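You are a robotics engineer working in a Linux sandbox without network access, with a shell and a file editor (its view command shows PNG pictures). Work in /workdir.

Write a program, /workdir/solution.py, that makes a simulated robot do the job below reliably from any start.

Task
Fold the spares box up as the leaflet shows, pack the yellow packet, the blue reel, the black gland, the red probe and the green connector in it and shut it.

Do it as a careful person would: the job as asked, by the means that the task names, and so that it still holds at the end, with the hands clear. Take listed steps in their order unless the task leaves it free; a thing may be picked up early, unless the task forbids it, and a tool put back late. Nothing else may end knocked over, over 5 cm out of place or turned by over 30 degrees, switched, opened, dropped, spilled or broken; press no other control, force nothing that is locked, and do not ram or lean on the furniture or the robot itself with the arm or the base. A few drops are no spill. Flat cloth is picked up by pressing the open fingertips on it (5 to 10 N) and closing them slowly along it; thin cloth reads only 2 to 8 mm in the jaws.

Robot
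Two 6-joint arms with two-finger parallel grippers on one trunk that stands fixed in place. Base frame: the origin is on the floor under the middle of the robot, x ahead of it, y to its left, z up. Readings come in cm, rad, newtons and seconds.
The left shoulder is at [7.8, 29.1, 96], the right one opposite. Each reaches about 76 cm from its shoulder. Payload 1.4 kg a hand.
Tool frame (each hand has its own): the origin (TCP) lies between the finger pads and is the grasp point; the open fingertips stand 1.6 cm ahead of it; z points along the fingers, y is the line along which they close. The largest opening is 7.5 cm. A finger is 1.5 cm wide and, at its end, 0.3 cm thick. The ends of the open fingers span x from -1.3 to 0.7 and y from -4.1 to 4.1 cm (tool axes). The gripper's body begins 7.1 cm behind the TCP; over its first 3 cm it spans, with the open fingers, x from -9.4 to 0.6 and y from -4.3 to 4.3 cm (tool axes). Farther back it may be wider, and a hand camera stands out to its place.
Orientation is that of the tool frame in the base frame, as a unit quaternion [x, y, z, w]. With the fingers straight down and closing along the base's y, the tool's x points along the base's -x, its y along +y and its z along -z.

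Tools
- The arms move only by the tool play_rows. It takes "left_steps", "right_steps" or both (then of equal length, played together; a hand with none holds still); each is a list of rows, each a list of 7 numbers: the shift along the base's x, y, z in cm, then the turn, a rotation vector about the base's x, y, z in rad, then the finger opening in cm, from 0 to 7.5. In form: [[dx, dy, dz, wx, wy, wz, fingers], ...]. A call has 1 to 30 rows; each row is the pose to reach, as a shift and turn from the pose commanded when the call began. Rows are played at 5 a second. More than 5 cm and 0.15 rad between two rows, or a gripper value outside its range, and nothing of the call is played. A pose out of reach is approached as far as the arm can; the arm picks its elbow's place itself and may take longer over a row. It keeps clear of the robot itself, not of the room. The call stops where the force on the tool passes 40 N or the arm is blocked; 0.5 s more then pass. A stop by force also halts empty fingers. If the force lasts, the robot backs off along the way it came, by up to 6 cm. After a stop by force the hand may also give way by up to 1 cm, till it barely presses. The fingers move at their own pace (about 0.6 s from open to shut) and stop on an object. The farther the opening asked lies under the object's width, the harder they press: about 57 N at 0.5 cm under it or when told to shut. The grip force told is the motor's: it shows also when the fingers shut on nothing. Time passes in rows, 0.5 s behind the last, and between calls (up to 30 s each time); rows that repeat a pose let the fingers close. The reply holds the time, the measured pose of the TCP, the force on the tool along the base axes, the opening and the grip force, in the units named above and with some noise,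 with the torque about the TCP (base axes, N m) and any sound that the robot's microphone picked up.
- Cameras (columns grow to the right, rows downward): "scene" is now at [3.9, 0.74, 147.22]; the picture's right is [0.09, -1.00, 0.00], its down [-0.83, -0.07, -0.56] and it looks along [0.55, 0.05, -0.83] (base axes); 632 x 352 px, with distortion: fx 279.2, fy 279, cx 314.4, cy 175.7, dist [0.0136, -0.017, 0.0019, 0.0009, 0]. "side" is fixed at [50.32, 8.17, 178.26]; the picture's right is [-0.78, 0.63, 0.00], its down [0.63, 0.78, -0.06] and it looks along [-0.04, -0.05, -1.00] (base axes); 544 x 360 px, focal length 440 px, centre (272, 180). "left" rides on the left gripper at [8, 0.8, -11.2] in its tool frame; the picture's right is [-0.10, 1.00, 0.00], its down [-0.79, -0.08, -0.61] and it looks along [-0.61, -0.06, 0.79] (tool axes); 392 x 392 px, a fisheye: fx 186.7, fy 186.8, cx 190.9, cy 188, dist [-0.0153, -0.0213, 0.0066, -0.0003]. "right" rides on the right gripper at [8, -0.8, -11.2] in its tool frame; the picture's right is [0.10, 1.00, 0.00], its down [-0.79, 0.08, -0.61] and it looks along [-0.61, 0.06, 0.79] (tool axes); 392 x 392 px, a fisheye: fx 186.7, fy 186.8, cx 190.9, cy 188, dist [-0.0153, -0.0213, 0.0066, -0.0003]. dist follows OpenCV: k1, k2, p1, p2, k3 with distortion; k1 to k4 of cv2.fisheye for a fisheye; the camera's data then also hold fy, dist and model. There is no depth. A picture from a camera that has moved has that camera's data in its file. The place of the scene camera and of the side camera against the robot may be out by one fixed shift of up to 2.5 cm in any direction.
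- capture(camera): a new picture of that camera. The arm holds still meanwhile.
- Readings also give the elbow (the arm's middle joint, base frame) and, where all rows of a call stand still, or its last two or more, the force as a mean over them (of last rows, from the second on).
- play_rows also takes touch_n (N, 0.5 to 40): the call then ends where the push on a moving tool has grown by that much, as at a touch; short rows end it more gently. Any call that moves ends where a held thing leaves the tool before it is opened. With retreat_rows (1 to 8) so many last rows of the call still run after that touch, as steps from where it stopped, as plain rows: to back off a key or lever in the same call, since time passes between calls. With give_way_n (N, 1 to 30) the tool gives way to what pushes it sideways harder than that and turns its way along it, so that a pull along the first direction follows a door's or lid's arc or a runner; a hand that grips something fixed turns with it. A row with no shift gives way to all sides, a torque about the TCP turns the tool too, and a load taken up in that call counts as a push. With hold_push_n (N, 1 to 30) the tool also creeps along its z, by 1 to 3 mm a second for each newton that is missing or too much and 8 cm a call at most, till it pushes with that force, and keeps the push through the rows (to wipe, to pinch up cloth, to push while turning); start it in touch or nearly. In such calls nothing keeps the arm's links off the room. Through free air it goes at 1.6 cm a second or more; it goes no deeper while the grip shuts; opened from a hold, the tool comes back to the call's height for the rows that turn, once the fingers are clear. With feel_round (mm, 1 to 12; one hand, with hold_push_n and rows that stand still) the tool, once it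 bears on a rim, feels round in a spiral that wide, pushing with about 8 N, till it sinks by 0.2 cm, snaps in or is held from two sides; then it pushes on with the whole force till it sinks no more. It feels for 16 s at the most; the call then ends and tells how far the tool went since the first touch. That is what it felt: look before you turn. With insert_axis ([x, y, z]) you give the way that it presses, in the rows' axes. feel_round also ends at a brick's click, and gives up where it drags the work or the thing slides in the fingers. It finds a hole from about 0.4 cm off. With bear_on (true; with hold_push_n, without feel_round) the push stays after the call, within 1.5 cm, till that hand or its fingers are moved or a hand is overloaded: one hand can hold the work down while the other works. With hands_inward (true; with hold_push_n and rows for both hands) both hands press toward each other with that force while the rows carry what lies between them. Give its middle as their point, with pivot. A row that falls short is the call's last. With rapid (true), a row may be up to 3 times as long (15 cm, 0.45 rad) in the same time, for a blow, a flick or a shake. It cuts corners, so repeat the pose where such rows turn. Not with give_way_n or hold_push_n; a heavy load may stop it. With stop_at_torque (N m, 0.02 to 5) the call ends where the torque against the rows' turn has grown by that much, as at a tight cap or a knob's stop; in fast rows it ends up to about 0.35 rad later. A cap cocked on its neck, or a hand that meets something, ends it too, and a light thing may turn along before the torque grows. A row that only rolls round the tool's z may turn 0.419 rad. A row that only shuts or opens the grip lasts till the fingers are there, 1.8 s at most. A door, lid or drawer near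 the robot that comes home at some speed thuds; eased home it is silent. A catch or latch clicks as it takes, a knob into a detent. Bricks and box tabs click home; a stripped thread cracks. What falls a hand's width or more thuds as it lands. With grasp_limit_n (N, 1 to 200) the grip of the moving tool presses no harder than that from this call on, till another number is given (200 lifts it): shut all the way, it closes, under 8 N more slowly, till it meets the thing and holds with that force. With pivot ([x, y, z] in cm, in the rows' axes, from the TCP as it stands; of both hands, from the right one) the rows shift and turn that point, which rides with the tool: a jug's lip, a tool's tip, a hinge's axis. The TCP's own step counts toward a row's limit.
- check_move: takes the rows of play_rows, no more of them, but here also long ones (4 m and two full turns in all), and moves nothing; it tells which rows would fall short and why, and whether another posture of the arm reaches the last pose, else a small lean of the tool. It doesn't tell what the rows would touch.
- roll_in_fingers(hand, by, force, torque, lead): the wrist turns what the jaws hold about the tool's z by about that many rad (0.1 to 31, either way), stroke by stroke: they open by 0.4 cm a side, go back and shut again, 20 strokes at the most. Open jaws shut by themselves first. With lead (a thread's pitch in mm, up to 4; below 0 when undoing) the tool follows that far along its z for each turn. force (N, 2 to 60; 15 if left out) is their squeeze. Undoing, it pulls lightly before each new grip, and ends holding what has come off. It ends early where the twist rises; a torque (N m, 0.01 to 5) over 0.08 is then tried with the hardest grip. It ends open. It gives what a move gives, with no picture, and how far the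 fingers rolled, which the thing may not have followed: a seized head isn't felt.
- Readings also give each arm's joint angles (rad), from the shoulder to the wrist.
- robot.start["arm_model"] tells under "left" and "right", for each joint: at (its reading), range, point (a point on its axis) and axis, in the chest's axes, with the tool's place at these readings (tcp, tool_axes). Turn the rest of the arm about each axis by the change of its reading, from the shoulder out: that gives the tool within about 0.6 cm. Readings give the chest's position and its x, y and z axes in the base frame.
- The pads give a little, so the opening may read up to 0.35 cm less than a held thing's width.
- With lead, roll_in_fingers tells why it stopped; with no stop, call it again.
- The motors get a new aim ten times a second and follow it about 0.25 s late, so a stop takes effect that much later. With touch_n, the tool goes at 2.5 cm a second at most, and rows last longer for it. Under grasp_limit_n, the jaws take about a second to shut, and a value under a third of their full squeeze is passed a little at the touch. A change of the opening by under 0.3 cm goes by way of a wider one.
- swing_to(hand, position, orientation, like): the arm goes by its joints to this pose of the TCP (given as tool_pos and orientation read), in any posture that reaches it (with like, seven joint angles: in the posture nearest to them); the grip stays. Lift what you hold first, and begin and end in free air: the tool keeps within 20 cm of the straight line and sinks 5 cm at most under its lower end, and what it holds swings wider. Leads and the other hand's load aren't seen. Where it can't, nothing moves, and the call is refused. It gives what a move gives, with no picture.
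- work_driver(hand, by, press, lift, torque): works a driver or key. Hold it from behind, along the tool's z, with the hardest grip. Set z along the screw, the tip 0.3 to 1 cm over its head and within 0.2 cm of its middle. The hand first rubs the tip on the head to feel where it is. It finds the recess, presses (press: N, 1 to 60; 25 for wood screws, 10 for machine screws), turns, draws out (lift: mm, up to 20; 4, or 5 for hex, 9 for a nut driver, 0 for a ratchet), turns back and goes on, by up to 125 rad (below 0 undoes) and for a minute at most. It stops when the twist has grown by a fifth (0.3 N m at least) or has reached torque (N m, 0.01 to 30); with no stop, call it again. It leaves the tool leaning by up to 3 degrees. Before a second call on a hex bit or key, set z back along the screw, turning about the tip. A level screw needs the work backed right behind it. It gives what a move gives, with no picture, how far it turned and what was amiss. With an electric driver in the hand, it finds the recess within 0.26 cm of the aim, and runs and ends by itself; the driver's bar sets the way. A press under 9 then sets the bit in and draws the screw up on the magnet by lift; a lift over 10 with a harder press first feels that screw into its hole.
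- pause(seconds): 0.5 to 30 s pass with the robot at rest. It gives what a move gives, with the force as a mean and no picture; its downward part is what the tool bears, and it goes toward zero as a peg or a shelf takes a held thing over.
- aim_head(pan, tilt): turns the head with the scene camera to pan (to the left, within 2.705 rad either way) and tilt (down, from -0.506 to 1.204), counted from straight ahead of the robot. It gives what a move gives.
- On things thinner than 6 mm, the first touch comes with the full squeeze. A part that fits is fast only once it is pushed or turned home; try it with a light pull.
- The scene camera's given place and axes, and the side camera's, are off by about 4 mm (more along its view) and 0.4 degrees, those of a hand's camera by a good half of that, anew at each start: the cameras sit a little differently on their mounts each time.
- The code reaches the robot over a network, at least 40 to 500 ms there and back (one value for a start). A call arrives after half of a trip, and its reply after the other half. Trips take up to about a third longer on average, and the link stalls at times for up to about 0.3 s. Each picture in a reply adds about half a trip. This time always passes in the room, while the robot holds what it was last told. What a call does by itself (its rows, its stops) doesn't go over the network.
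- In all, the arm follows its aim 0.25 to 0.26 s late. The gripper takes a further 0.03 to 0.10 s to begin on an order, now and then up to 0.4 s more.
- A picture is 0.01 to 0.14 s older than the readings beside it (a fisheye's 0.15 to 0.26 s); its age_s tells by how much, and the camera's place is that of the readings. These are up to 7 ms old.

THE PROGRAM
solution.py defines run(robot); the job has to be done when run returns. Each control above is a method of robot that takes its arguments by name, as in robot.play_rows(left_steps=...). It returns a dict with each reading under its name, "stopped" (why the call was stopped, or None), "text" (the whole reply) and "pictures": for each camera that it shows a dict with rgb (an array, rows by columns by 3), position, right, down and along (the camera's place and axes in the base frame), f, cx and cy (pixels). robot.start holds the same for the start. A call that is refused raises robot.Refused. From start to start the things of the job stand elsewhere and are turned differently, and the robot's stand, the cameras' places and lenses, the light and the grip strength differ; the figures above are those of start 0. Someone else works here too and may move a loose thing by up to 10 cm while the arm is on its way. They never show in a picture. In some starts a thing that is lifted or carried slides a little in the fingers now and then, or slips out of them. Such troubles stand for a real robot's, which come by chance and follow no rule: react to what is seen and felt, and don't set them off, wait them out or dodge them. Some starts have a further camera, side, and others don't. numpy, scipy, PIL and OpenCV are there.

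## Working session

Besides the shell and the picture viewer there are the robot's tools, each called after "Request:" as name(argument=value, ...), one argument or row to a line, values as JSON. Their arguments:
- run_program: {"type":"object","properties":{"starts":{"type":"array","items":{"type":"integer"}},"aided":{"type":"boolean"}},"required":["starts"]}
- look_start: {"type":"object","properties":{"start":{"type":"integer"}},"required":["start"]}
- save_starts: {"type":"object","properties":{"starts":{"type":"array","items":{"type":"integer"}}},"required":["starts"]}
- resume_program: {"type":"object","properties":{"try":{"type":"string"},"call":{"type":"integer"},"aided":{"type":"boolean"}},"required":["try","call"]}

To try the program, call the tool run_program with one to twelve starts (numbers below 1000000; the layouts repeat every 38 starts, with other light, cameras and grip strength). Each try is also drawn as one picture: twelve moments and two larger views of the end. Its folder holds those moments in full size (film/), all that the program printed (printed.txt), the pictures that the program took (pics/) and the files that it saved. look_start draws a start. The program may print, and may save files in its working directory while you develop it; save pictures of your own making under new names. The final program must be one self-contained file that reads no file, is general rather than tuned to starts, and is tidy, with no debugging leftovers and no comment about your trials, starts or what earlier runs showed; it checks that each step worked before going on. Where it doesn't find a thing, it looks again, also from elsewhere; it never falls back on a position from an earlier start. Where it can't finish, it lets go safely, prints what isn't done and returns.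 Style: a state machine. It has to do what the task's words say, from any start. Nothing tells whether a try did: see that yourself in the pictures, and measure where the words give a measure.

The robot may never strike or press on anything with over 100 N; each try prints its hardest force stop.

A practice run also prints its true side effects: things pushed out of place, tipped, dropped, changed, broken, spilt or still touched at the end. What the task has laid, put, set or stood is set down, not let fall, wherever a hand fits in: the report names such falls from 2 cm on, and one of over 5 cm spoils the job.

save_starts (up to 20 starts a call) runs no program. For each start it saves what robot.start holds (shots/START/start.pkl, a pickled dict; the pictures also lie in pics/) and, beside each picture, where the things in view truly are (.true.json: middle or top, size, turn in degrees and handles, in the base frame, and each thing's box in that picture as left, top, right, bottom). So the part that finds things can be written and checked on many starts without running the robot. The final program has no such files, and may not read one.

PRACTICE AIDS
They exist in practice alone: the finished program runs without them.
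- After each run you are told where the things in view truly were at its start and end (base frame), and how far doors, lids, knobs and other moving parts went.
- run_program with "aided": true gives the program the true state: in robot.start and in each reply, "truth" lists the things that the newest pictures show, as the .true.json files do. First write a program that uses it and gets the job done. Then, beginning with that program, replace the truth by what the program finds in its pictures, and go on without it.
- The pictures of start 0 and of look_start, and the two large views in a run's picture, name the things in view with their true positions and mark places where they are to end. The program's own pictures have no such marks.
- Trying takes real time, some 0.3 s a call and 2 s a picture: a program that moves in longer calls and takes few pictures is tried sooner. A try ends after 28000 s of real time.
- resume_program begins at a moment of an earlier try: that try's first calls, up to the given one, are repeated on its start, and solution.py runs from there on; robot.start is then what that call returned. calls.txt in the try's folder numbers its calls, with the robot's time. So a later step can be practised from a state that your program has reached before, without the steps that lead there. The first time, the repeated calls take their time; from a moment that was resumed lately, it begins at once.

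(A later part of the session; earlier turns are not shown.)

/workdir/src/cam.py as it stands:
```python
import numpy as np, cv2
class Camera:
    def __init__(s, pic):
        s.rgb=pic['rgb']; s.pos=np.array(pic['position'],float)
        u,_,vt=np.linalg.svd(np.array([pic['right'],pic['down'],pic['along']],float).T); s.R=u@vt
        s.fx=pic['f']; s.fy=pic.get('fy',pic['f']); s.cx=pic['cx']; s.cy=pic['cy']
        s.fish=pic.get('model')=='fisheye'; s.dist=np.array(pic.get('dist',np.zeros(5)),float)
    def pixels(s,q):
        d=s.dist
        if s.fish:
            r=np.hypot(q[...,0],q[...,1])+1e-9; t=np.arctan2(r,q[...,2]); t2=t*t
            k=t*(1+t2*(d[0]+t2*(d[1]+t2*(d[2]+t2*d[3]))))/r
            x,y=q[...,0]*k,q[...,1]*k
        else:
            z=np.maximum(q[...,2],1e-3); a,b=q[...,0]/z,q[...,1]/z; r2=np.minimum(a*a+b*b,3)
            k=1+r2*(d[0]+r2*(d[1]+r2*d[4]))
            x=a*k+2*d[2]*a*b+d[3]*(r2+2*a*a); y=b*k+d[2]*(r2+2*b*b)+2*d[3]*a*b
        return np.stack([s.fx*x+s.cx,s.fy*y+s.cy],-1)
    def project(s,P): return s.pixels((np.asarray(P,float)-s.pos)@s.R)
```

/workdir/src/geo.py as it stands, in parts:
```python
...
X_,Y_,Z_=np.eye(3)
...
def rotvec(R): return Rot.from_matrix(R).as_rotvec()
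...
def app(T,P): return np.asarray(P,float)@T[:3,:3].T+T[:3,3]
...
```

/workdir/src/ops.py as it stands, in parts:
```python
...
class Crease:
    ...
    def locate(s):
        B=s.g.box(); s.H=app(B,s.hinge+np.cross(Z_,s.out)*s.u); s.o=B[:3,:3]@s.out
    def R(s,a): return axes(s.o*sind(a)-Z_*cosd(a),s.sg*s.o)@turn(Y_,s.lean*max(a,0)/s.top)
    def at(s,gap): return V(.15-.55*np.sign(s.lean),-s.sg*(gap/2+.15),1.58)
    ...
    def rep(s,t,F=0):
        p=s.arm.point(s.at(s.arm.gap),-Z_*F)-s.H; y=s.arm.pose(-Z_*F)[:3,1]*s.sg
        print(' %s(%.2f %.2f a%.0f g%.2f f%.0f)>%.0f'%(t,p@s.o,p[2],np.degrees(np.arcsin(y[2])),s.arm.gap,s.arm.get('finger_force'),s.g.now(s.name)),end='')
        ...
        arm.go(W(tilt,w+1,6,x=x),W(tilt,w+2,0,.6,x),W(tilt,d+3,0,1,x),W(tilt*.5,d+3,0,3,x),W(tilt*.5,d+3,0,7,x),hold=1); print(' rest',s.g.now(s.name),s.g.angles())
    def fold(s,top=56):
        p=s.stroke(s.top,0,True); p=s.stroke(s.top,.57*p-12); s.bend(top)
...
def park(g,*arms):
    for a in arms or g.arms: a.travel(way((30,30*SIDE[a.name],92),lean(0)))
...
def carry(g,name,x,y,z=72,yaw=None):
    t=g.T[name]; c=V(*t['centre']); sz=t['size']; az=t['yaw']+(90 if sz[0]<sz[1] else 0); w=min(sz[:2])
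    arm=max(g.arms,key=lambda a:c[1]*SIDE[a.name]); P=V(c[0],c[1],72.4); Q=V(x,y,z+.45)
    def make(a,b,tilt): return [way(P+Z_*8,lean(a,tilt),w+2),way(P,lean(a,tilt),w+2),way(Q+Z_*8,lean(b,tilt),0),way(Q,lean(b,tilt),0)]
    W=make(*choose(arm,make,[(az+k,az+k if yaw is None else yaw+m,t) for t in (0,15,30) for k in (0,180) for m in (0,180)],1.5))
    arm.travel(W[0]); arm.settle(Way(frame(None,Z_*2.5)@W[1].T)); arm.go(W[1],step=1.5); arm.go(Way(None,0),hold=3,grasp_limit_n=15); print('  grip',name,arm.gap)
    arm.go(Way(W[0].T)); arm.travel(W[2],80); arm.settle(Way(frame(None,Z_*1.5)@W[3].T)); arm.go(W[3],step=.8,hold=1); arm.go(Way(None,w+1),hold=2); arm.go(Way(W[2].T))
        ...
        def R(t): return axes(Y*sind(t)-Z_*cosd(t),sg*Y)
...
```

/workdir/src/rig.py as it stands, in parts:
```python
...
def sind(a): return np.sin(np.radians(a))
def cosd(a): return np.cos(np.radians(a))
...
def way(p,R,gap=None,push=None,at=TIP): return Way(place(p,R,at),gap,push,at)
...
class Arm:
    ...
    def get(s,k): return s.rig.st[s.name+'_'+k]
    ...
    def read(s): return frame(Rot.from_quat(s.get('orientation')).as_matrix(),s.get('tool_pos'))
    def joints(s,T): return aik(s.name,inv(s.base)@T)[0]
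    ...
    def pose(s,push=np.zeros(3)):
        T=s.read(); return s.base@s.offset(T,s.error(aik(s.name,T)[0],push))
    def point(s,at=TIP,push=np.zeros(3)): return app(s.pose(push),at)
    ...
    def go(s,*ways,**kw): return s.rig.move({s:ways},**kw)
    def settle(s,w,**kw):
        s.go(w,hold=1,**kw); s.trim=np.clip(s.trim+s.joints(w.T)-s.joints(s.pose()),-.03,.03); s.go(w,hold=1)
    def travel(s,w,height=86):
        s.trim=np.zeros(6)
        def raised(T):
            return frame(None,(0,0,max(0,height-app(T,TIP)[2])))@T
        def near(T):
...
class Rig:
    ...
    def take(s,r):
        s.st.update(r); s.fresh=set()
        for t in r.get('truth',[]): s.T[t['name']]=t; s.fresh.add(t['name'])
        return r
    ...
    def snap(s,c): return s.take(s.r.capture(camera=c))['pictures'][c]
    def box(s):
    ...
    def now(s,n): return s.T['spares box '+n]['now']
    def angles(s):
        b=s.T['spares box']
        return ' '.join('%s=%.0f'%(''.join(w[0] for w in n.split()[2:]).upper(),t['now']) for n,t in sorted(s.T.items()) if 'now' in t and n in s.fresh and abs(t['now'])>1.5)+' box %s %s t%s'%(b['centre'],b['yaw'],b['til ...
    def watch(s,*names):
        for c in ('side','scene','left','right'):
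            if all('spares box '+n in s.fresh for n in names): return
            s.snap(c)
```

```bash
cd /workdir && head -20 runs/036_start33/printed.txt | cut -c1-420
```

```text
  choose left (24.0, 24.0, 0) 4.7
  grip yellow packet 3.37
  choose right (-63.0, -63.0, 30) -0.9
  ! ["right hand out of reach, approached as far as the arm can: row 15 (row 15: the arm can't take that pose from this posture; short by 1.7 cm and 0.052 rad)"]
  grip green connector 1.49
  ! ["right hand out of reach, approached as far as the arm can: row 2 (row 2: the arm can't take that pose from this posture; short by 0.9 cm and 0.0 rad)"]
  choose left (0,) 7.2
  choose right (0,) 10.5
drag  box [42.6, 1.8, 72.2] 177.0 t0
left lid wing right (0, 1, 0, np.float64(4.379853794683943))
 touch(-0.20 0.12 a-3 g5.43 f0)>0 grip(0.16 0.23 a-2 g4.26 f8)>0  stopped: stopped in row 7 (right hand): the arm was blocked (hand on something outside); the commanded pose is now the measured one
 up(0.44 1.63 a45 g0.20 f0)>0 squeeze(-0.43 0.12 a45 g0.02 f40)>0 rest 0.3
 touch(-2.63 0.28 a-3 g7.48 f0)>0 grip(-2.00 0.08 a-2 g6.38 f6)>0 up(-1.91 0.07 a15 g4.26 f0)>0 up(-1.82 0.10 a29 g0.24 f0)>0  stopped: stopped in row 3 (right hand): the arm was blocked; the commanded pose is now the measured one
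 up(-1.03 1.56 a48 g0.00 f41)>0  stopped: stopped in row 7 (right hand): the arm was blocked; the commanded pose is now the measured one
 sq(-1.28 1.53 a48 g0.00 f40)>0 rest 0.4  box [42.2, 1.5, 72.2] 175.0 t0
 touch(-5.56 0.80 a-5 g7.37 f0)>-0 grip(-3.51 -0.40 a-0 g5.18 f1)>-0 up(-3.21 -0.44 a12 g3.23 f0)>0 up(-3.96 -0.51 a21 g1.45 f0)>0  stopped: stopped in row 2 (right hand): the arm was blocked (hand on something outside); the commanded pose is now the measured one
 up(-3.41 0.44 a32 g0.02 f31)>1  stopped: stopped in row 6 (right hand): the arm was blocked (hand on something outside); the commanded pose is now the measured one
 sq(-4.25 0.40 a32 g0.02 f31)>1 rest 0.6  box [40.6, 1.6, 72.2] 172.0 t0
right lid wing right (0, 1, 0, np.float64(2.4826145881472836))
 touch(0.36 0.14 a-5 g5.49 f0)>0 grip(0.61 0.19 a-7 g3.71 f0)>0 up(0.44 0.45 a42 g3.64 f9)>47 rest 15.3
```

```bash
cd /workdir
python3 - <<'E'
p='/workdir/src/ops.py'; s=open(p).read()
s=s.replace("""    def fold(s,top=56):""","""    def pull(s,th,tilt=30,dmax=None,wait=0,F=18):
        W=s.W; arm=s.arm; L=s.L; s.locate(); e=L*cosd(max(0,th-6)); slack=.8
        d=min(dmax or (1.6 if th<8 else L-.8 if th<50 else L+.5),7.35-e-slack); w=d-.15+e+slack; a0=-4.5 if th<8 else -2
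        arm.go(W(a0,w,0,7,-d),W(a0,w,0,3.5,-d)); arm.settle(W(a0,w,0,1.2,-d)); s.g.watch(s.name)
        arm.go(W(a0,w,0,-.2,-d),hold=1,step=.4); s.rep('touch',arm.get('force')[2])
        p=arm.point(s.at(w),-Z_*arm.get('force')[2]); s.H[2]=p[2]-.28
        arm.go(W(a0,w,F,x=-d),step=.6)
        over=.4 if th<35 else 0; d-=over; e=L*cosd(th); w=d-.15+e; al=np.degrees(np.arctan2(L*sind(th),d+e))-a0
        arm.go(W(a0,w,F,x=-d),hold=2,grasp_limit_n=30); s.rep('grip',F)
        ways=[]
        for a in np.linspace(a0,tilt,5)[1:]:
            d-=over*.4; ang=a+al+np.degrees(np.arcsin(min(1,d*sind(a+al)/L)))
            w=min(w-.32,(d+L*cosd(ang))*cosd(a)+L*sind(ang)*sind(a)-.15); ways.append(W(a,w,F-a/6,x=-d))
        arm.go(*ways,rot=.2,step=4,hold=1); s.rep('up',F-5); held=arm.get('finger_force')>3
        print(' [%.0f]'%ang,end='')
        if ang-tilt>37:
            n=max(1,int(w/.9)); arm.go(*[W(tilt,w*t,F-5,x=-d) for t in np.linspace(1,0,n+1)[1:]],hold=2); s.rep('sq',F-5)
            ang=90+tilt+np.degrees(np.arcsin(min(1,max(0,arm.gap-.3)/L/.45)*.7)); held=True
            if wait: s.g.take(s.g.r.pause(seconds=wait)); s.rep('wait',15)
        w=arm.gap; arm.trim=np.zeros(6); wide=min(7.5,max(w+1,d+3))
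        arm.go(W(tilt,min(7.5,w+.5),4,x=-d),W(tilt,wide,0,.8,-d),W(tilt*.5,wide,0,3,-d),W(tilt*.5,wide,0,7,-d),hold=1); print(' rest %.0f'%s.g.now(s.name),held,s.g.angles())
        return ang if held else 0
    def make(s,goal=80,wait=0):
        s.arm.travel(s.W(0,7,0,7,-1.5))
        for k in range(7):
            s.g.watch(s.name); th=s.g.now(s.name)
            if th>goal: return
            s.pull(th,wait=wait*(th>55))
    def fold(s,top=56):""")
open(p,'w').write(s)
p='/workdir/src/rig.py'; s=open(p).read()
s=s.replace("""        s.go(w,hold=1,**kw); s.trim=np.clip(s.trim+s.joints(w.T)-s.joints(s.pose()),-.03,.03); s.go(w,hold=1)""","""        s.go(w,hold=1,**kw)
        for k in range(4):
            T=s.pose()
            if np.linalg.norm(app(T,w.at)-app(w.T,w.at))<.15 and np.linalg.norm(rotvec(T[:3,:3]@w.T[:3,:3].T))<.02: break
            s.trim=np.clip(s.trim+.8*(s.joints(w.T)-s.joints(T)),-.04,.04); s.go(w,hold=1)""")
open(p,'w').write(s)
E
cat > solution.py <<'E'
import sys; sys.path.insert(0,'/workdir/src')
from ops import *
def run(robot):
    g=Rig(robot,33); park(g)
    carry(g,'yellow packet',50,36); park(g); g.snap('side')
    c=Crease(g,[g.left],'inner wall',(0,-12.93),(0,-1),4.92,(0,),30); c.make(20)
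    for n,sx in (('left',-1),('right',1)):
        Crease(g,[g.left],n+' side',(9.15*sx,0),(sx,0),5.1,(0,-2,2,-4,4),30).make(80)
    park(g,g.left)
    for n,sx in (('left',-1),('right',1)):
        c=Crease(g,[g.right],n+' lid wing',(8.68*sx,20.5),(sx,0),4.27,(0,-1,1),30); c.make(85,5)
    c=Crease(g,[g.right],'lid flap',(0,25.57),(0,1),4.33,(0,-2,2),30); c.make(85,10)
    park(g)
    g.snap('side'); print(g.angles())
E
```

```text
(no output)
```

Request:
run_program(
  starts=[33],
  aided=true,
)

```text
start 33: the program ran to its end; ended at 653 s after 410 calls; force stops 0; side effects: none; picture: runs/037_start33/film.png
truly, at the start (base frame, cm): spares box middle [39.9, 2.1, 72.1], turned -176.0 degrees; yellow packet middle [37.2, 27.1, 73.0], turned 24.0 degrees; spares box inside top [39.9, 1.9, 72.3], turned -176.0 degrees; blue reel middle [60.2, 26.9, 72.9], turned -42.0 degrees; black gland middle [33.8, 36.4, 73.1], turned 178.0 degrees; red probe middle [52.7, -43.5, 73.0], turned 3.0 degrees; green connector middle [60.2, -18.3, 73.0], turned -63.0 degrees; surge arrester socket middle [37.0, -58.5, 74.3], turned -83.0 degrees; black plug-in fuse middle [35.0, -66.0, 73.1], turned -86.0 degrees; black fuse holder middle [50.0, -60.5, 75.1], turned -94.0 degrees; red fuse holder middle [50.0, -66.5, 75.1], turned -85.0 degrees; red plug-in fuse middle [35.0, -72.0, 73.1], turned -98.0 degrees; spares box right front ear middle [27.5, 11.0, 72.1], turned to -0.0 degrees (shut 90.0, open 0.0); spares box inner wall middle [38.8, 17.5, 72.1], turned to -0.0 degrees (shut 90.0, open 0.0); spares box wall top middle [39.0, 14.7, 72.1], turned to -0.0 degrees (shut 90.0, open 0.0); spares box front wall middle [39.2, 11.8, 72.1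], turned to -0.0 degrees (shut 90.0, open 0.0)
truly, at the end (base frame, cm): spares box middle [40.7, 2.0, 72.2], turned -175.0 degrees; yellow packet middle [50.1, 36.1, 73.0], turned 24.0 degrees; spares box inside top [40.7, 1.8, 72.3], turned -175.0 degrees; blue reel middle [60.2, 26.9, 72.9], turned -42.0 degrees; black gland middle [33.8, 36.4, 73.1], turned 178.0 degrees; red probe middle [52.7, -43.5, 73.0], turned 3.0 degrees; green connector middle [60.2, -18.3, 73.0], turned -63.0 degrees; spares box right lid wing middle [31.6, -18.0, 72.2], turned to 0.4 degrees (shut 90.0, open 0.0); spares box lid flap middle [42.9, -25.6, 72.2], turned to 0.2 degrees (shut 90.0, open 0.0); spares box inner wall middle [39.5, 17.3, 72.8], turned to 15.4 degrees (shut 90.0, open 0.0); spares box wall top middle [39.7, 14.6, 72.2], turned to -0.0 degrees (shut 90.0, open 0.0); spares box lid middle [42.2, -16.9, 72.1], turned to -0.0 degrees (shut 90.0, open 0.0); spares box right front ear middle [28.3, 10.8, 72.2], turned to 0.3 degrees (shut 90.0, open 0.0); spares box front wall middle [39.9, 11.7, 72.2], turned to -0.0 degrees (shut 90.0, open 0.0); spares box right back ear middle [29.8, -8.5, 72.2], turned to 0.3 degrees (shut 90.0, open 0.0); spares box back wall middle [41.5, -7.7, 72.1], turned to 0.0 degrees (shut 90.0, open 0.0)
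truly, parts that move: spares box right front ear turns from 90 (shut) to 0 (open) degrees: -0 at the start, -0 to 0.3 on the way, 0.3 at the end; spares box inner wall turns from 90 (shut) to 0 (open) degrees: -0 at the start, -0.1 to 37.9 on the way, 15.4 at the end; spares box wall top turns from 90 (shut) to 0 (open) degrees: -0 at the start, -0.5 to 11 on the way, -0 at the end; spares box front wall turns from 90 (shut) to 0 (open) degrees: -0 at the start, -0.2 to 0.6 on the way, -0 at the end; spares box right lid wing turns from 90 (shut) to 0 (open) degrees: 0 at the start, 0 to 1.3 on the way, 0.4 at the end; spares box lid flap turns from 90 (shut) to 0 (open) degrees: 0 at the start, 0 to 0.6 on the way, 0.2 at the end; spares box lid turns from 90 (shut) to 0 (open) degrees: 0 at the start, -0.1 to 0.1 on the way, -0 at the end; spares box right back ear turns from 90 (shut) to 0 (open) degrees: 0 at the start, 0 to 0.5 on the way, 0.3 at the end
 rest 1 False IW=15 box [41.2, 1.8, 72.2] -176.0 t0
 touch(-1.33 0.42 a-4 g6.54 f0)>1 grip(-0.36 0.01 a-2 g5.40 f2)>1 up(-0.45 0.13 a31 g3.95 f0)>1 [40] rest 1 False IW=15 box [41.2, 1.7, 72.2] -176.0 t0
right lid wing right (0, 1, 0, np.float64(4.903010315310162))
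 touch(-1.70 0.43 a-5 g6.50 f0)>0 grip(-0.53 -0.04 a-3 g5.36 f1)>0 up(-0.36 0.02 a30 g4.02 f0)>1 [39] rest 1 False IW=15 box [41.1, 1.7, 72.2] -176.0 t0
 touch(-1.73 0.38 a-5 g6.56 f0)>1 grip(-0.61 -0.04 a-3 g5.45 f4)>1 up(-0.09 0.07 a30 g3.95 f0)>0 [40] rest 0 False IW=15 box [40.9, 1.8, 72.2] -176.0 t0
 touch(-1.69 0.38 a-5 g6.48 f0)>0 grip(-0.59 0.01 a-3 g5.39 f1)>0 up(-0.44 0.05 a29 g3.96 f0)>1 [39] rest 1 False IW=15 box [40.8, 1.7, 72.2] -176.0 t0
 touch(-1.81 0.43 a-5 g6.55 f0)>1 grip(-0.58 -0.04 a-3 g5.34 f2)>1 up(-0.11 0.02 a30 g3.94 f0)>1 [40] rest 1 False IW=15 box [40.8, 1.7, 72.2] -176.0 t0
 touch(-1.81 0.45 a-5 g6.51 f0)>1 grip(-0.58 -0.06 a-3 g5.40 f3)>1 up(-0.23 -0.00 a30 g3.97 f0)>0 [39] rest 0 False IW=15 box [40.6, 1.7, 72.2] -176.0 t0
 touch(-1.69 0.43 a-5 g6.52 f0)>0 grip(-0.63 -0.05 a-3 g5.37 f2)>0 up(-0.13 0.04 a30 g3.94 f0)>0 [39] rest 0 False IW=15 box [40.6, 1.7, 72.2] -176.0 t0
 touch(-1.83 0.40 a-5 g6.49 f0)>0 grip(-0.68 -0.03 a-3 g5.28 f0)>0 up(-0.11 0.05 a31 g4.02 f0)>0 [39] rest 0 False IW=15 box [40.6, 1.8, 72.2] -176.0 t0
lid flap right (0, -1, 0, np.float64(8.965653338106032))
 touch(-1.55 0.28 a-4 g6.53 f0)>0 grip(-0.78 0.06 a-3 g5.42 f4)>0 up(-0.35 0.11 a30 g4.00 f0)>0 [39] rest 0 False IW=15 box [40.6, 1.7, 72.2] -176.0 t0
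 touch(-1.49 0.31 a-4 g6.58 f0)>0 grip(-0.67 0.01 a-3 g5.38 f2)>0 up(-0.32 0.07 a30 g4.00 f0)>0 [39] rest 0 False IW=15 box [40.6, 1.7, 72.2] -176.0 t0
 touch(-1.56 0.24 a-4 g6.55 f0)>0 grip(-0.99 0.06 a-3 g5.56 f11)>0 up(-0.43 0.12 a30 g4.01 f0)>0 [39] rest 0 False IW=15 box [40.6, 1.7, 72.2] -176.0 t0
 touch(-1.56 0.30 a-4 g6.56 f0)>0 grip(-0.90 0.03 a-3 g5.56 f10)>0 up(-0.43 0.05 a29 g4.02 f0)>0 [39] rest 0 False IW=15 box [40.7, 1.6, 72.2] -176.0 t0
 touch(-1.56 0.29 a-4 g6.59 f0)>0 grip(-0.98 0.04 a-3 g5.60 f10)>0 up(-0.39 0.11 a30 g4.10 f0)>0 [39] rest 0 False IW=15 box [40.7, 1.6, 72.2] -176.0 t0
 touch(-1.70 0.33 a-5 g6.60 f0)>0 grip(-0.99 0.02 a-3 g5.53 f10)>1 up(-0.54 0.10 a29 g4.03 f0)>0 [39] rest 0 False IW=15 box [40.7, 1.9, 72.1] -176.0 t0
 touch(-1.63 0.36 a-4 g6.61 f0)>0 grip(-0.84 0.01 a-3 g5.44 f4)>0 up(-0.35 0.06 a29 g4.01 f0)>0 [39] rest 0 False IW=15 box [40.7, 2.0, 72.2] -175.0 t0
IW=15 box [40.7, 2.0, 72.2] -175.0 t0
```

```bash
cd /workdir && head -n -8 $(ls -d runs/* | tail -1)/printed.txt | cut -c1-330
```

```text
  choose left (24.0, 24.0, 0) 4.7
  grip yellow packet 3.36
inner wall left (0, 1, 0, np.float64(5.668983073245297))
 touch(-1.66 0.51 a-5 g7.17 f0)>-0 grip(-0.90 -0.13 a-2 g6.17 f11)>-0 up(-0.27 0.02 a30 g4.82 f5)>22 [38] rest 4 True IW=4 box [40.0, 2.2, 72.2] -176.0 t0
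 touch(-1.57 0.51 a-5 g7.13 f0)>4 grip(-0.70 -0.09 a-3 g5.95 f1)>4 up(-0.16 0.02 a30 g4.67 f4)>28 [42] rest 8 True IW=8 box [40.0, 2.3, 72.2] -176.0 t0
 touch(-1.59 0.48 a-4 g7.16 f0)>8 grip(-0.87 -0.06 a-3 g6.01 f2)>7 up(-0.31 0.04 a30 g4.79 f5)>31 [45] rest 9 True IW=9 box [40.0, 2.4, 72.2] -176.0 t0
 touch(-1.62 0.20 a-2 g7.16 f0)>9 grip(-1.32 0.19 a-2 g6.15 f12)>9 up(-0.50 0.30 a29 g4.79 f7)>34 [44] rest 11 True IW=11 box [40.1, 2.4, 72.2] -176.0 t0
 touch(-1.60 0.20 a-2 g7.16 f0)>11 grip(-1.27 0.22 a-2 g6.09 f7)>11 up(-0.54 0.30 a30 g4.78 f6)>37 [46] rest 13 True IW=13 box [40.2, 2.4, 72.2] -176.0 t0
 touch(-1.75 0.20 a-2 g7.29 f0)>13 grip(-1.25 0.19 a-2 g6.05 f10)>13 up(-0.56 0.29 a29 g4.76 f6)>38 [47] rest 14 True IW=14 box [40.3, 2.3, 72.2] -176.0 t0
 touch(-1.75 0.15 a-2 g7.25 f0)>14 grip(-1.24 0.23 a-2 g6.03 f10)>14  stopped: stopped in row 5 (left hand): the held thing left the tool; the commanded pose is now the measured one
 up(-0.23 0.75 a29 g4.90 f0)>17 [49] rest 16 False IW=16 box [40.2, 2.1, 72.2] -176.0 t0
left side left (4, -1, 10, np.float64(0.42750037633889626))
 touch(-1.31 0.50 a-4 g6.96 f0)>0 grip(-0.13 -0.08 a-2 g6.02 f0)>0 up(-0.43 0.06 a29 g4.69 f0)>0 [37] rest 0 False IW=16 box [40.4, 2.1, 72.2] -177.0 t0
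 touch(-1.29 0.50 a-4 g7.14 f0)>0 grip(0.03 -0.05 a-2 g6.03 f1)>0 up(-0.28 0.11 a30 g4.69 f0)>0 [37] rest 0 False IW=16 box [40.6, 2.1, 72.1] -177.0 t0
 touch(-1.36 0.47 a-4 g7.17 f0)>0 grip(0.03 -0.01 a-2 g6.00 f0)>0 up(-0.23 0.10 a29 g4.71 f0)>0 [37] rest 0 False IW=16 box [40.8, 2.1, 72.2] -177.0 t0
 touch(-1.31 0.54 a-4 g7.15 f0)>0 grip(0.09 -0.11 a-2 g5.92 f0)>0 up(-0.21 0.02 a30 g4.65 f0)>0 [37] rest 0 False IW=16 box [40.9, 2.1, 72.1] -178.0 t0
 touch(-1.12 0.61 a-4 g7.25 f0)>0 grip(0.03 -0.14 a-2 g6.02 f1)>0 up(-0.23 0.03 a30 g4.65 f0)>1 [37] rest 1 False IW=16 box [41.3, 2.0, 72.2] -178.0 t0
 touch(-1.18 0.54 a-4 g7.23 f0)>1 grip(0.05 -0.06 a-2 g6.07 f3)>1 up(0.14 0.10 a30 g4.60 f0)>0 [38] rest 0 False IW=16 box [41.5, 2.0, 72.2] -178.0 t0
 touch(-1.38 0.52 a-4 g7.19 f0)>0 grip(0.06 -0.04 a-2 g6.01 f1)>0 up(-0.18 0.09 a30 g4.68 f0)>0 [37] rest 0 False IW=16 box [41.7, 2.0, 72.2] -179.0 t0
right side left (0, -1, 0, np.float64(2.2498978209617015))
 touch(-1.56 0.54 a-5 g6.96 f0)>0 grip(-0.71 -0.08 a-3 g6.02 f0)>0 up(-0.26 -0.04 a30 g4.66 f0)>0 [37] rest 0 False IW=16 box [41.6, 2.0, 72.1] -178.0 t0
 touch(-1.52 0.57 a-5 g7.20 f0)>0 grip(-0.63 -0.10 a-3 g6.06 f4)>0 up(-0.12 -0.07 a30 g4.61 f0)>0 [37] rest 0 False IW=16 box [41.4, 2.0, 72.1] -178.0 t0
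 touch(-1.55 0.54 a-5 g7.16 f0)>0 grip(-0.62 -0.06 a-3 g6.08 f3)>0 up(-0.33 -0.06 a29 g4.64 f0)>1 [37] rest 1 False IW=16 box [41.1, 2.1, 72.1] -178.0 t0
 touch(-1.63 0.58 a-5 g7.16 f0)>1 grip(-0.87 -0.14 a-2 g6.16 f8)>1 up(-0.36 -0.09 a30 g4.65 f0)>0 [38] rest 0 False IW=16 box [41.1, 2.1, 72.1] -177.0 t0
 touch(-1.63 0.55 a-5 g7.20 f0)>0 grip(-0.80 -0.10 a-2 g6.12 f6)>0 up(-0.44 -0.07 a30 g4.64 f0)>0 [37] rest 0 False IW=16 box [40.9, 2.0, 72.1] -177.0 t0
 touch(-1.62 0.57 a-5 g7.21 f0)>0 grip(-0.68 -0.12 a-2 g6.05 f3)>0 up(-0.26 -0.08 a30 g4.69 f0)>0 [38] rest 0 False IW=16 box [40.7, 2.1, 72.1] -177.0 t0
 touch(-1.57 0.52 a-5 g7.23 f0)>0 grip(-0.78 -0.04 a-3 g6.11 f4)>0 up(-0.22 -0.05 a30 g4.69 f0)>0 [37] rest 0 False IW=15 box [40.7, 2.1, 72.1] -177.0 t0
left lid wing right (0, 1, 0, np.float64(4.062549721628116))
 touch(-1.28 0.58 a-3 g6.50 f0)>0 grip(-0.42 -0.15 a-2 g5.38 f3)>0 up(-0.43 -0.03 a30 g4.04 f0)>1 [39] rest 1 False IW=15 box [40.7, 2.1, 72.2] -177.0 t0
 touch(-1.40 0.32 a-4 g6.49 f0)>1 grip(-0.22 0.03 a-2 g5.33 f3)>1 up(-0.17 0.15 a30 g3.93 f0)>1 [40] rest 1 False IW=15 box [40.8, 2.0, 72.2] -177.0 t0
 touch(-1.34 0.28 a-4 g6.52 f0)>1 grip(-0.28 0.10 a-2 g5.30 f0)>1 up(-0.28 0.23 a31 g3.95 f0)>1 [40] rest 1 False IW=15 box [41.0, 2.0, 72.2] -176.0 t0
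 touch(-1.31 0.28 a-4 g6.50 f0)>1 grip(-0.16 0.08 a-2 g5.32 f1)>1 up(-0.15 0.22 a31 g3.98 f0)>1 [39] rest 1 False IW=15 box [41.0, 1.9, 72.2] -176.0 t0
 touch(-1.24 0.55 a-4 g6.57 f0)>1 grip(-0.31 -0.12 a-2 g5.34 f3)>1 up(-0.37 -0.02 a31 g4.02 f0)>1 [39] rest 1 False IW=15 box [41.1, 1.9, 72.2] -176.0 t0
 touch(-1.38 0.59 a-4 g6.47 f0)>1 grip(-0.18 -0.16 a-2 g5.28 f0)>1 up(-0.25 -0.06 a30 g3.95 f0)>1 [40] rest 1 False IW=15 box [41.2, 1.8, 72.2] -176.0 t0
 touch(-1.33 0.42 a-4 g6.54 f0)>1 grip(-0.36 0.01 a-2 g5.40 f2)>1 up(-0.45 0.13 a31 g3.95 f0)>1 [40] rest 1 False IW=15 box [41.2, 1.7, 72.2] -176.0 t0
right lid wing right (0, 1, 0, np.float64(4.903010315310162))
 touch(-1.70 0.43 a-5 g6.50 f0)>0 grip(-0.53 -0.04 a-3 g5.36 f1)>0 up(-0.36 0.02 a30 g4.02 f0)>1 [39] rest 1 False IW=15 box [41.1, 1.7, 72.2] -176.0 t0
 touch(-1.73 0.38 a-5 g6.56 f0)>1 grip(-0.61 -0.04 a-3 g5.45 f4)>1 up(-0.09 0.07 a30 g3.95 f0)>0 [40] rest 0 False IW=15 box [40.9, 1.8, 72.2] -176.0 t0
 touch(-1.69 0.38 a-5 g6.48 f0)>0 grip(-0.59 0.01 a-3 g5.39 f1)>0 up(-0.44 0.05 a29 g3.96 f0)>1 [39] rest 1 False IW=15 box [40.8, 1.7, 72.2] -176.0 t0
 touch(-1.81 0.43 a-5 g6.55 f0)>1 grip(-0.58 -0.04 a-3 g5.34 f2)>1 up(-0.11 0.02 a30 g3.94 f0)>1 [40] rest 1 False IW=15 box [40.8, 1.7, 72.2] -176.0 t0
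 touch(-1.81 0.45 a-5 g6.51 f0)>1 grip(-0.58 -0.06 a-3 g5.40 f3)>1 up(-0.23 -0.00 a30 g3.97 f0)>0 [39] rest 0 False IW=15 box [40.6, 1.7, 72.2] -176.0 t0
 touch(-1.69 0.43 a-5 g6.52 f0)>0 grip(-0.63 -0.05 a-3 g5.37 f2)>0 up(-0.13 0.04 a30 g3.94 f0)>0 [39] rest 0 False IW=15 box [40.6, 1.7, 72.2] -176.0 t0
 touch(-1.83 0.40 a-5 g6.49 f0)>0 grip(-0.68 -0.03 a-3 g5.28 f0)>0 up(-0.11 0.05 a31 g4.02 f0)>0 [39] rest 0 False IW=15 box [40.6, 1.8, 72.2] -176.0 t0
lid flap right (0, -1, 0, np.float64(8.965653338106032))
```

```bash
cd /workdir
cat > solution.py <<'E'
import sys; sys.path.insert(0,'/workdir/src')
from ops import *
def trial(s,mode,ex,ez,ea):
    arm=s.arm; L=s.L; s.locate(); s.H=s.H+s.o*ex+Z_*ez
    def Wo(a,gap,x,z): return way(s.H+s.o*x+Z_*z,s.R(a+ea),gap,None,V(.15,s.sg*gap/2,1.58))
    def W(a,*k,**kw): return s.W(a+ea,*k,**kw)
    if mode==0:
        w=L+.7; F=22
        arm.settle(Wo(-5.5,w+1.6,L+.9,1)); arm.go(Wo(-5.5,w+1.6,L+.9,-.3),step=.5)
        arm.go(Wo(-5.5,w+.8,L+.2,-.3),Wo(-5.5,w,L-.6,-.3),hold=1,grasp_limit_n=200)
        p=arm.point(V(.15,s.sg*w/2,1.58)); o=(p-s.H)@s.o; s.H[2]=p[2]; x=o-w-.15
        arm.go(W(-3,w,F,x=x),step=.6)
        arm.go(W(-3,w,F,x=x,cmd=L-.1),hold=1,grasp_limit_n=8); f=arm.get('finger_force'),arm.gap
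        arm.go(*[W(a,arm.gap,F,x=x,cmd=L-.1) for a in (-2,-1,0,1.5,3)])
    else:
        w=L+1.5; F=27; x=-.6
        arm.settle(W(-3.5,w,0,1.3,x)); arm.go(W(-3.5,w,0,-.3,x),step=.5,hold=1)
        p=arm.point(s.at(w),-Z_*3); s.H[2]=p[2]-.4; o=x=(p-s.H)@s.o
        arm.go(W(-3.5,w,F,x=x),step=.6)
        arm.go(W(-3.5,L+.6,F,x=x,cmd=L-.3),hold=2,grasp_limit_n=9); f=arm.get('finger_force'),arm.gap
        arm.go(*[W(a,L+.4,F,x=x,cmd=L-.3) for a in (-3,-2.5,-2,-1.5,-1,-.5,0,1.5,3)])
    w=arm.gap
    arm.go(W(11,w,20,x=x,cmd=L-.5),hold=1,rot=.1,grasp_limit_n=11); s.g.watch(s.name); th=s.g.now(s.name)
    print(s.name[:11],mode,'%.1f %.1f %.1f'%(ex,ez,ea),'o%.2f f%.0f g%.2f g%.2f g%.2f f%.0f'%(o,*f,w,arm.gap,arm.get('finger_force')),'OK' if th>6 else '--','%.0f'%th)
    arm.go(W(8,w+.8,3,x=x),W(4,w+1.2,0,2,x=x),hold=1); arm.trim=np.zeros(6)
    return th>6
def run(robot):
    g=Rig(robot,33); park(g); g.snap('side'); rnd=np.random.default_rng(0); S={0:[],1:[]}
    for arm,name,h,o,L in ((g.left,'right side',(9.15,0),(1,0),5.1),(g.right,'left lid wing',(-8.68,20.5),(-1,0),4.27),(g.right,'right lid wing',(8.68,20.5),(1,0),4.27),(g.right,'lid flap',(0,25.57),(0,1),4.33)):
        park(g); c=Crease(g,[arm],name,h,o,L,(0,-1,1),30); arm.travel(c.W(0,7,0,4,-1.5))
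        for k in range(7):
            e=rnd.uniform(-1,1,3)*(.35,.25,1)
            for m in (0,1): S[m].append(trial(c,m,*e))
    print({m:np.mean(v) for m,v in S.items()})
E
```

```text
(no output)
```

Request:
run_program(
  starts=[33],
  aided=true,
)

```text
start 33: the program ran to its end; ended at 859 s after 490 calls; force stops 0; side effects: none; picture: runs/038_start33/film.png
truly, at the start (base frame, cm): spares box middle [39.9, 2.1, 72.1], turned -176.0 degrees; yellow packet middle [37.2, 27.1, 73.0], turned 24.0 degrees; spares box inside top [39.9, 1.9, 72.3], turned -176.0 degrees; blue reel middle [60.2, 26.9, 72.9], turned -42.0 degrees; black gland middle [33.8, 36.4, 73.1], turned 178.0 degrees; red probe middle [52.7, -43.5, 73.0], turned 3.0 degrees; green connector middle [60.2, -18.3, 73.0], turned -63.0 degrees; surge arrester socket middle [37.0, -58.5, 74.3], turned -83.0 degrees; black plug-in fuse middle [35.0, -66.0, 73.1], turned -86.0 degrees; black fuse holder middle [50.0, -60.5, 75.1], turned -94.0 degrees; red fuse holder middle [50.0, -66.5, 75.1], turned -85.0 degrees; red plug-in fuse middle [35.0, -72.0, 73.1], turned -98.0 degrees; spares box right front ear middle [27.5, 11.0, 72.1], turned to -0.0 degrees (shut 90.0, open 0.0); spares box inner wall middle [38.8, 17.5, 72.1], turned to -0.0 degrees (shut 90.0, open 0.0); spares box wall top middle [39.0, 14.7, 72.1], turned to -0.0 degrees (shut 90.0, open 0.0); spares box front wall middle [39.2, 11.8, 72.1], turned to -0.0 degrees (shut 90.0, open 0.0)
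truly, at the end (base frame, cm): spares box middle [38.9, 3.3, 72.2], turned 178.0 degrees; yellow packet middle [37.2, 27.1, 73.0], turned 24.0 degrees; spares box inside top [38.9, 3.1, 72.3], turned 178.0 degrees; blue reel middle [60.2, 26.9, 72.9], turned -42.0 degrees; black gland middle [33.8, 36.4, 73.1], turned 178.0 degrees; red probe middle [52.7, -43.5, 73.0], turned 3.0 degrees; green connector middle [60.2, -18.3, 73.0], turned -63.0 degrees; spares box lid flap middle [38.0, -24.3, 72.4], turned to 7.0 degrees (shut 90.0, open 0.0); spares box lid middle [38.3, -15.6, 72.1], turned to 0.0 degrees (shut 90.0, open 0.0); spares box right lid wing middle [27.7, -15.6, 72.4], turned to 6.9 degrees (shut 90.0, open 0.0); spares box left lid wing middle [48.9, -16.3, 72.3], turned to 5.8 degrees (shut 90.0, open 0.0); spares box back wall middle [38.6, -6.4, 72.2], turned to -0.0 degrees (shut 90.0, open 0.0); spares box right back ear middle [26.9, -6.0, 72.2], turned to 0.2 degrees (shut 90.0, open 0.0); spares box left back ear middle [50.3, -6.8, 72.2], turned to 0.2 degrees (shut 90.0, open 0.0); spares box inner wall middle [39.4, 18.7, 72.2], turned to -0.0 degrees (shut 90.0, open 0.0); spares box right front ear middle [27.5, 13.4, 72.2], turned to 0.2 degrees (shut 90.0, open 0.0)
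truly, parts that move: spares box right front ear turns from 90 (shut) to 0 (open) degrees: -0 at the start, -0 to 0.5 on the way, 0.2 at the end; spares box inner wall turns from 90 (shut) to 0 (open) degrees: -0 at the start, -0 to -0 on the way, -0 at the end; spares box wall top turns from 90 (shut) to 0 (open) degrees: -0 at the start, -0 to -0 on the way, -0 at the end; spares box front wall turns from 90 (shut) to 0 (open) degrees: -0 at the start, -0 to 0.3 on the way, 0.1 at the end; spares box right lid wing turns from 90 (shut) to 0 (open) degrees: 0 at the start, 0 to 22 on the way, 6.9 at the end; spares box lid flap turns from 90 (shut) to 0 (open) degrees: 0 at the start, 0 to 23 on the way, 7 at the end; spares box lid turns from 90 (shut) to 0 (open) degrees: 0 at the start, -0.1 to 0.1 on the way, 0 at the end; spares box right back ear turns from 90 (shut) to 0 (open) degrees: 0 at the start, 0 to 0.5 on the way, 0.2 at the end
.53 g4.17 g4.12 f8 OK 17
left lid wi 0 0.1 -0.1 -0.7 o4.37 f10 g4.32 g4.31 g4.26 f6 OK 18
left lid wi 1 0.1 -0.1 -0.7 o-0.47 f5 g4.60 g4.01 g3.78 f0 -- 4
left lid wi 0 0.2 0.0 -0.4 o4.47 f10 g4.39 g4.36 g4.34 f7 OK 18
left lid wi 1 0.2 0.0 -0.4 o-0.47 f6 g5.01 g4.18 g4.14 f8 OK 17
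left lid wi 0 -0.0 0.2 0.9 o4.12 f9 g4.87 g4.83 g4.83 f10 OK 20
left lid wi 1 -0.0 0.2 0.9 o-0.47 f6 g4.66 g4.62 g4.59 f8 OK 21
left lid wi 0 -0.1 0.0 -0.4 o4.28 f9 g4.74 g4.73 g3.71 f0 -- 6
left lid wi 1 -0.1 0.0 -0.4 o-0.39 f9 g4.24 g4.23 g3.98 f8 OK 20
right lid wing right (0, 1, 0, np.float64(6.055863735250661))
right lid w 0 0.1 -0.1 -0.2 o4.29 f9 g4.78 g4.76 g3.82 f0 -- 2
right lid w 1 0.1 -0.1 -0.2 o-0.82 f7 g5.74 g4.87 g4.83 f7 OK 15
right lid w 0 0.3 -0.1 0.2 o4.04 f8 g4.79 g4.79 g4.73 f14 OK 17
right lid w 1 0.3 -0.1 0.2 o-0.82 f10 g5.63 g4.84 g4.80 f8 OK 16
right lid w 0 -0.3 0.2 0.6 o3.87 f10 g4.73 g4.74 g4.25 f8 OK 16
right lid w 1 -0.3 0.2 0.6 o-0.86 f10 g5.35 g5.33 g4.89 f9 OK 20
right lid w 0 -0.2 0.2 -0.9 o3.82 f9 g4.84 g4.82 g4.49 f11 OK 20
right lid w 1 -0.2 0.2 -0.9 o-0.81 f6 g5.25 g4.93 g4.86 f7 OK 21
right lid w 0 -0.1 -0.2 -0.1 o4.30 f6 g4.78 g4.75 g4.70 f8 OK 21
right lid w 1 -0.1 -0.2 -0.1 o-0.88 f20 g4.95 g4.96 g4.87 f10 OK 22
right lid w 0 0.2 -0.1 -0.9 o4.35 f8 g4.49 g4.46 g4.11 f10 OK 20
right lid w 1 0.2 -0.1 -0.9 o-0.72 f10 g5.60 g4.41 g4.37 f9 OK 18
right lid w 0 -0.1 -0.2 -0.8 o4.46 f5 g4.70 g4.59 g4.51 f8 OK 22
right lid w 1 -0.1 -0.2 -0.8 o-0.79 f7 g5.50 g4.64 g4.61 f8 OK 20
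lid flap right (0, -1, 0, np.float64(9.519137168666429))
lid flap 0 0.1 -0.1 0.3 o4.16 f10 g4.93 g4.88 g4.86 f10 OK 17
lid flap 1 0.1 -0.1 0.3 o-0.57 f7 g4.95 g4.64 g4.57 f8 OK 17
lid flap 0 -0.2 0.2 -0.3 o3.91 f9 g4.92 g4.86 g4.82 f9 OK 18
lid flap 1 -0.2 0.2 -0.3 o-0.59 f8 g5.60 g4.89 g4.85 f8 OK 18
lid flap 0 -0.3 0.1 0.9 o3.92 f10 g4.73 g4.73 g4.65 f10 OK 20
lid flap 1 -0.3 0.1 0.9 o-0.62 f0 g5.30 g4.98 g4.91 f8 OK 20
lid flap 0 -0.0 0.2 -0.0 o3.85 f7 g4.76 g4.68 g4.41 f10 OK 20
lid flap 1 -0.0 0.2 -0.0 o-0.58 f8 g5.70 g4.85 g4.46 f10 OK 19
lid flap 0 -0.1 0.1 1.0 o3.74 f11 g4.42 g4.40 g4.34 f8 OK 22
lid flap 1 -0.1 0.1 1.0 o-0.57 f6 g5.54 g4.77 g4.50 f13 OK 19
lid flap 0 0.3 -0.0 0.5 o3.88 f10 g4.70 g4.65 g4.64 f7 OK 22
lid flap 1 0.3 -0.0 0.5 o-0.57 f6 g5.00 g4.31 g4.26 f8 OK 20
lid flap 0 -0.0 0.0 0.6 o3.99 f10 g5.01 g4.95 g4.86 f9 OK 23
lid flap 1 -0.0 0.0 0.6 o-0.55 f5 g5.55 g4.74 g4.67 f7 OK 22
{0: np.float64(0.7857142857142857), 1: np.float64(0.7857142857142857)}
```

```bash
cd /workdir && head -n 26 $(ls -d runs/* | tail -1)/printed.txt | cut -c1-130
```

```text
right side left (0, -1, 0, np.float64(3.6238093240501246))
right side 0 0.1 -0.1 -0.9 o5.43 f4 g5.71 g5.01 g4.60 f0 -- 0
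right side 1 0.1 -0.1 -0.9 o-0.66 f6 g5.77 g5.39 g5.38 f9 OK 13
right side 0 -0.3 0.2 0.8 o4.60 f6 g5.14 g5.00 g4.54 f0 -- 0
right side 1 -0.3 0.2 0.8 o-0.86 f11 g6.26 g5.87 g4.99 f0 -- 1
right side 0 0.1 0.1 0.1 o4.61 f10 g5.67 g5.65 g5.63 f7 OK 15
right side 1 0.1 0.1 0.1 o-0.75 f10 g5.92 g4.75 g4.61 f0 -- 0
right side 0 0.3 0.2 -1.0 o4.64 f6 g5.37 g5.04 g4.63 f0 -- 1
right side 1 0.3 0.2 -1.0 o-0.78 f8 g5.47 g5.30 g5.25 f7 OK 13
right side 0 0.3 -0.2 0.5 o4.82 f5 g5.47 g5.30 g5.29 f9 OK 15
right side 1 0.3 -0.2 0.5 o-0.76 f13 g5.33 g5.22 g4.59 f0 -- 0
right side 0 -0.2 0.2 0.1 o4.73 f5 g5.33 g4.97 g4.57 f0 -- 0
right side 1 -0.2 0.2 0.1 o-0.61 f9 g5.81 g5.54 g5.52 f8 OK 13
right side 0 -0.1 -0.0 -0.9 o4.75 f8 g5.64 g5.62 g5.58 f10 OK 13
right side 1 -0.1 -0.0 -0.9 o-0.71 f9 g6.03 g5.64 g5.62 f9 OK 13
left lid wing right (0, 1, 0, np.float64(4.79882811668465))
left lid wi 0 -0.3 0.1 0.3 o4.09 f9 g4.91 g4.88 g4.87 f9 OK 16
left lid wi 1 -0.3 0.1 0.3 o-0.49 f8 g4.79 g4.73 g3.76 f0 -- 2
left lid wi 0 0.1 -0.1 1.0 o4.40 f11 g4.52 g4.50 g4.42 f8 OK 17
left lid wi 1 0.1 -0.1 1.0 o-0.39 f7 g4.97 g4.42 g3.80 f0 -- 3
left lid wi 0 0.3 0.1 0.3 o4.12 f11 g4.67 g4.64 g4.60 f8 OK 18
left lid wi 1 0.3 0.1 0.3 o-0.43 f2 g4.53 g4.17 g4.12 f8 OK 17
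left lid wi 0 0.1 -0.1 -0.7 o4.37 f10 g4.32 g4.31 g4.26 f6 OK 18
left lid wi 1 0.1 -0.1 -0.7 o-0.47 f5 g4.60 g4.01 g3.78 f0 -- 4
left lid wi 0 0.2 0.0 -0.4 o4.47 f10 g4.39 g4.36 g4.34 f7 OK 18
left lid wi 1 0.2 0.0 -0.4 o-0.47 f6 g5.01 g4.18 g4.14 f8 OK 17
```

```bash
cd /workdir && cat > solution.py <<'E'
import sys; sys.path.insert(0,'/workdir/src')
from ops import *
def trial(s,mode,lim,ex,ez,ea):
    arm=s.arm; L=s.L; s.locate(); s.H=s.H+s.o*ex+Z_*ez; log=[]
    def Wo(a,gap,x,z): return way(s.H+s.o*x+Z_*z,s.R(a+ea),gap,None,V(.15,s.sg*gap/2,1.58))
    def W(a,*k,**kw): return s.W(a+ea,*k,**kw)
    def rep(F):
        H=app(s.g.box(),s.hinge); T=arm.pose(-Z_*F); p=app(T,V(.15,s.sg*arm.gap/2,1.58))-H
        log.append('(%.2f %.2f a%.1f g%.2f f%.0f)'%(p@s.o-L,p[2],np.degrees(np.arcsin(T[2,1]*s.sg)),arm.gap,arm.get('finger_force')))
    F=27
    if mode==0:
        w=L+.9
        arm.settle(Wo(-5.5,w+1.4,L+.8,1)); arm.go(Wo(-5.5,w+1.4,L+.8,-.3),step=.5)
        arm.go(Wo(-5.5,w+.7,L+.1,-.3),Wo(-5.5,w,L-.7,-.3),hold=1,grasp_limit_n=200); rep(2)
        p=arm.point(V(.15,s.sg*w/2,1.58)); o=(p-s.H)@s.o; s.H[2]=p[2]; x=o-w-.15
        arm.go(W(-3,w,F,x=x),step=.6); rep(F)
        arm.go(W(-3,w,F,x=x,cmd=L-.3),hold=1,grasp_limit_n=lim); rep(F)
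        arm.go(*[W(a,arm.gap,F,x=x,cmd=L-.3) for a in (-2.3,-1.6,-.8,0,1,2)])
    else:
        w=L+1.7; x=-.9
        arm.settle(W(-3.3,w,0,1.3,x)); arm.go(W(-3.3,w,0,-.3,x),step=.5,hold=1); rep(2)
        p=arm.point(s.at(w),-Z_*3); s.H[2]=p[2]-.4; o=x=(p-s.H)@s.o
        arm.go(W(-3.3,w,F,x=x),step=.6); rep(F)
        arm.go(W(-3.3,L+.9,F,x=x,cmd=L-.3),hold=3,grasp_limit_n=lim); rep(F)
        arm.go(*[W(a,L+.7,F,x=x,cmd=L-.3) for a in (-3,-2.7,-2.4,-2.1,-1.8,-1.5,-1.2,-.8,-.4,0,1,2)])
    w=arm.gap; rep(F)
    arm.go(W(5,w,24,x=x,cmd=L-.3),hold=1,rot=.1); s.g.watch(s.name); th=s.g.now(s.name); rep(24)
    print(mode,lim,'%.1f %.1f %.1f'%(ex,ez,ea),*log,'OK' if th>4 else '--','%.0f'%th)
    arm.go(W(4,w,2,x=x,cmd=L-.3),step=.8); arm.go(W(4,w+.8,0,.8,x=x),W(2,w+1.2,0,2,x=x),hold=1); arm.trim=np.zeros(6)
    return th>4
def run(robot):
    g=Rig(robot,33); park(g); g.snap('side'); rnd=np.random.default_rng(0); S={}
    for arm,name,h,o,L in ((g.left,'right side',(9.15,0),(1,0),5.1),(g.right,'right side',(9.15,0),(1,0),5.1),(g.right,'left lid wing',(-8.68,20.5),(-1,0),4.27)):
        park(g); c=Crease(g,[arm],name,h,o,L,(0,-1,1),10); arm.travel(c.W(0,7,0,4,-1.5))
        for k in range(4):
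            e=rnd.uniform(-1,1,3)*(.3,.2,.7)
            for m in (0,1):
                for lim in (4,7): S.setdefault((m,lim),[]).append(trial(c,m,lim,*e))
    print({m:np.mean(v) for m,v in S.items()}); print('\n'*3000)
E
```

```text
(no output)
```

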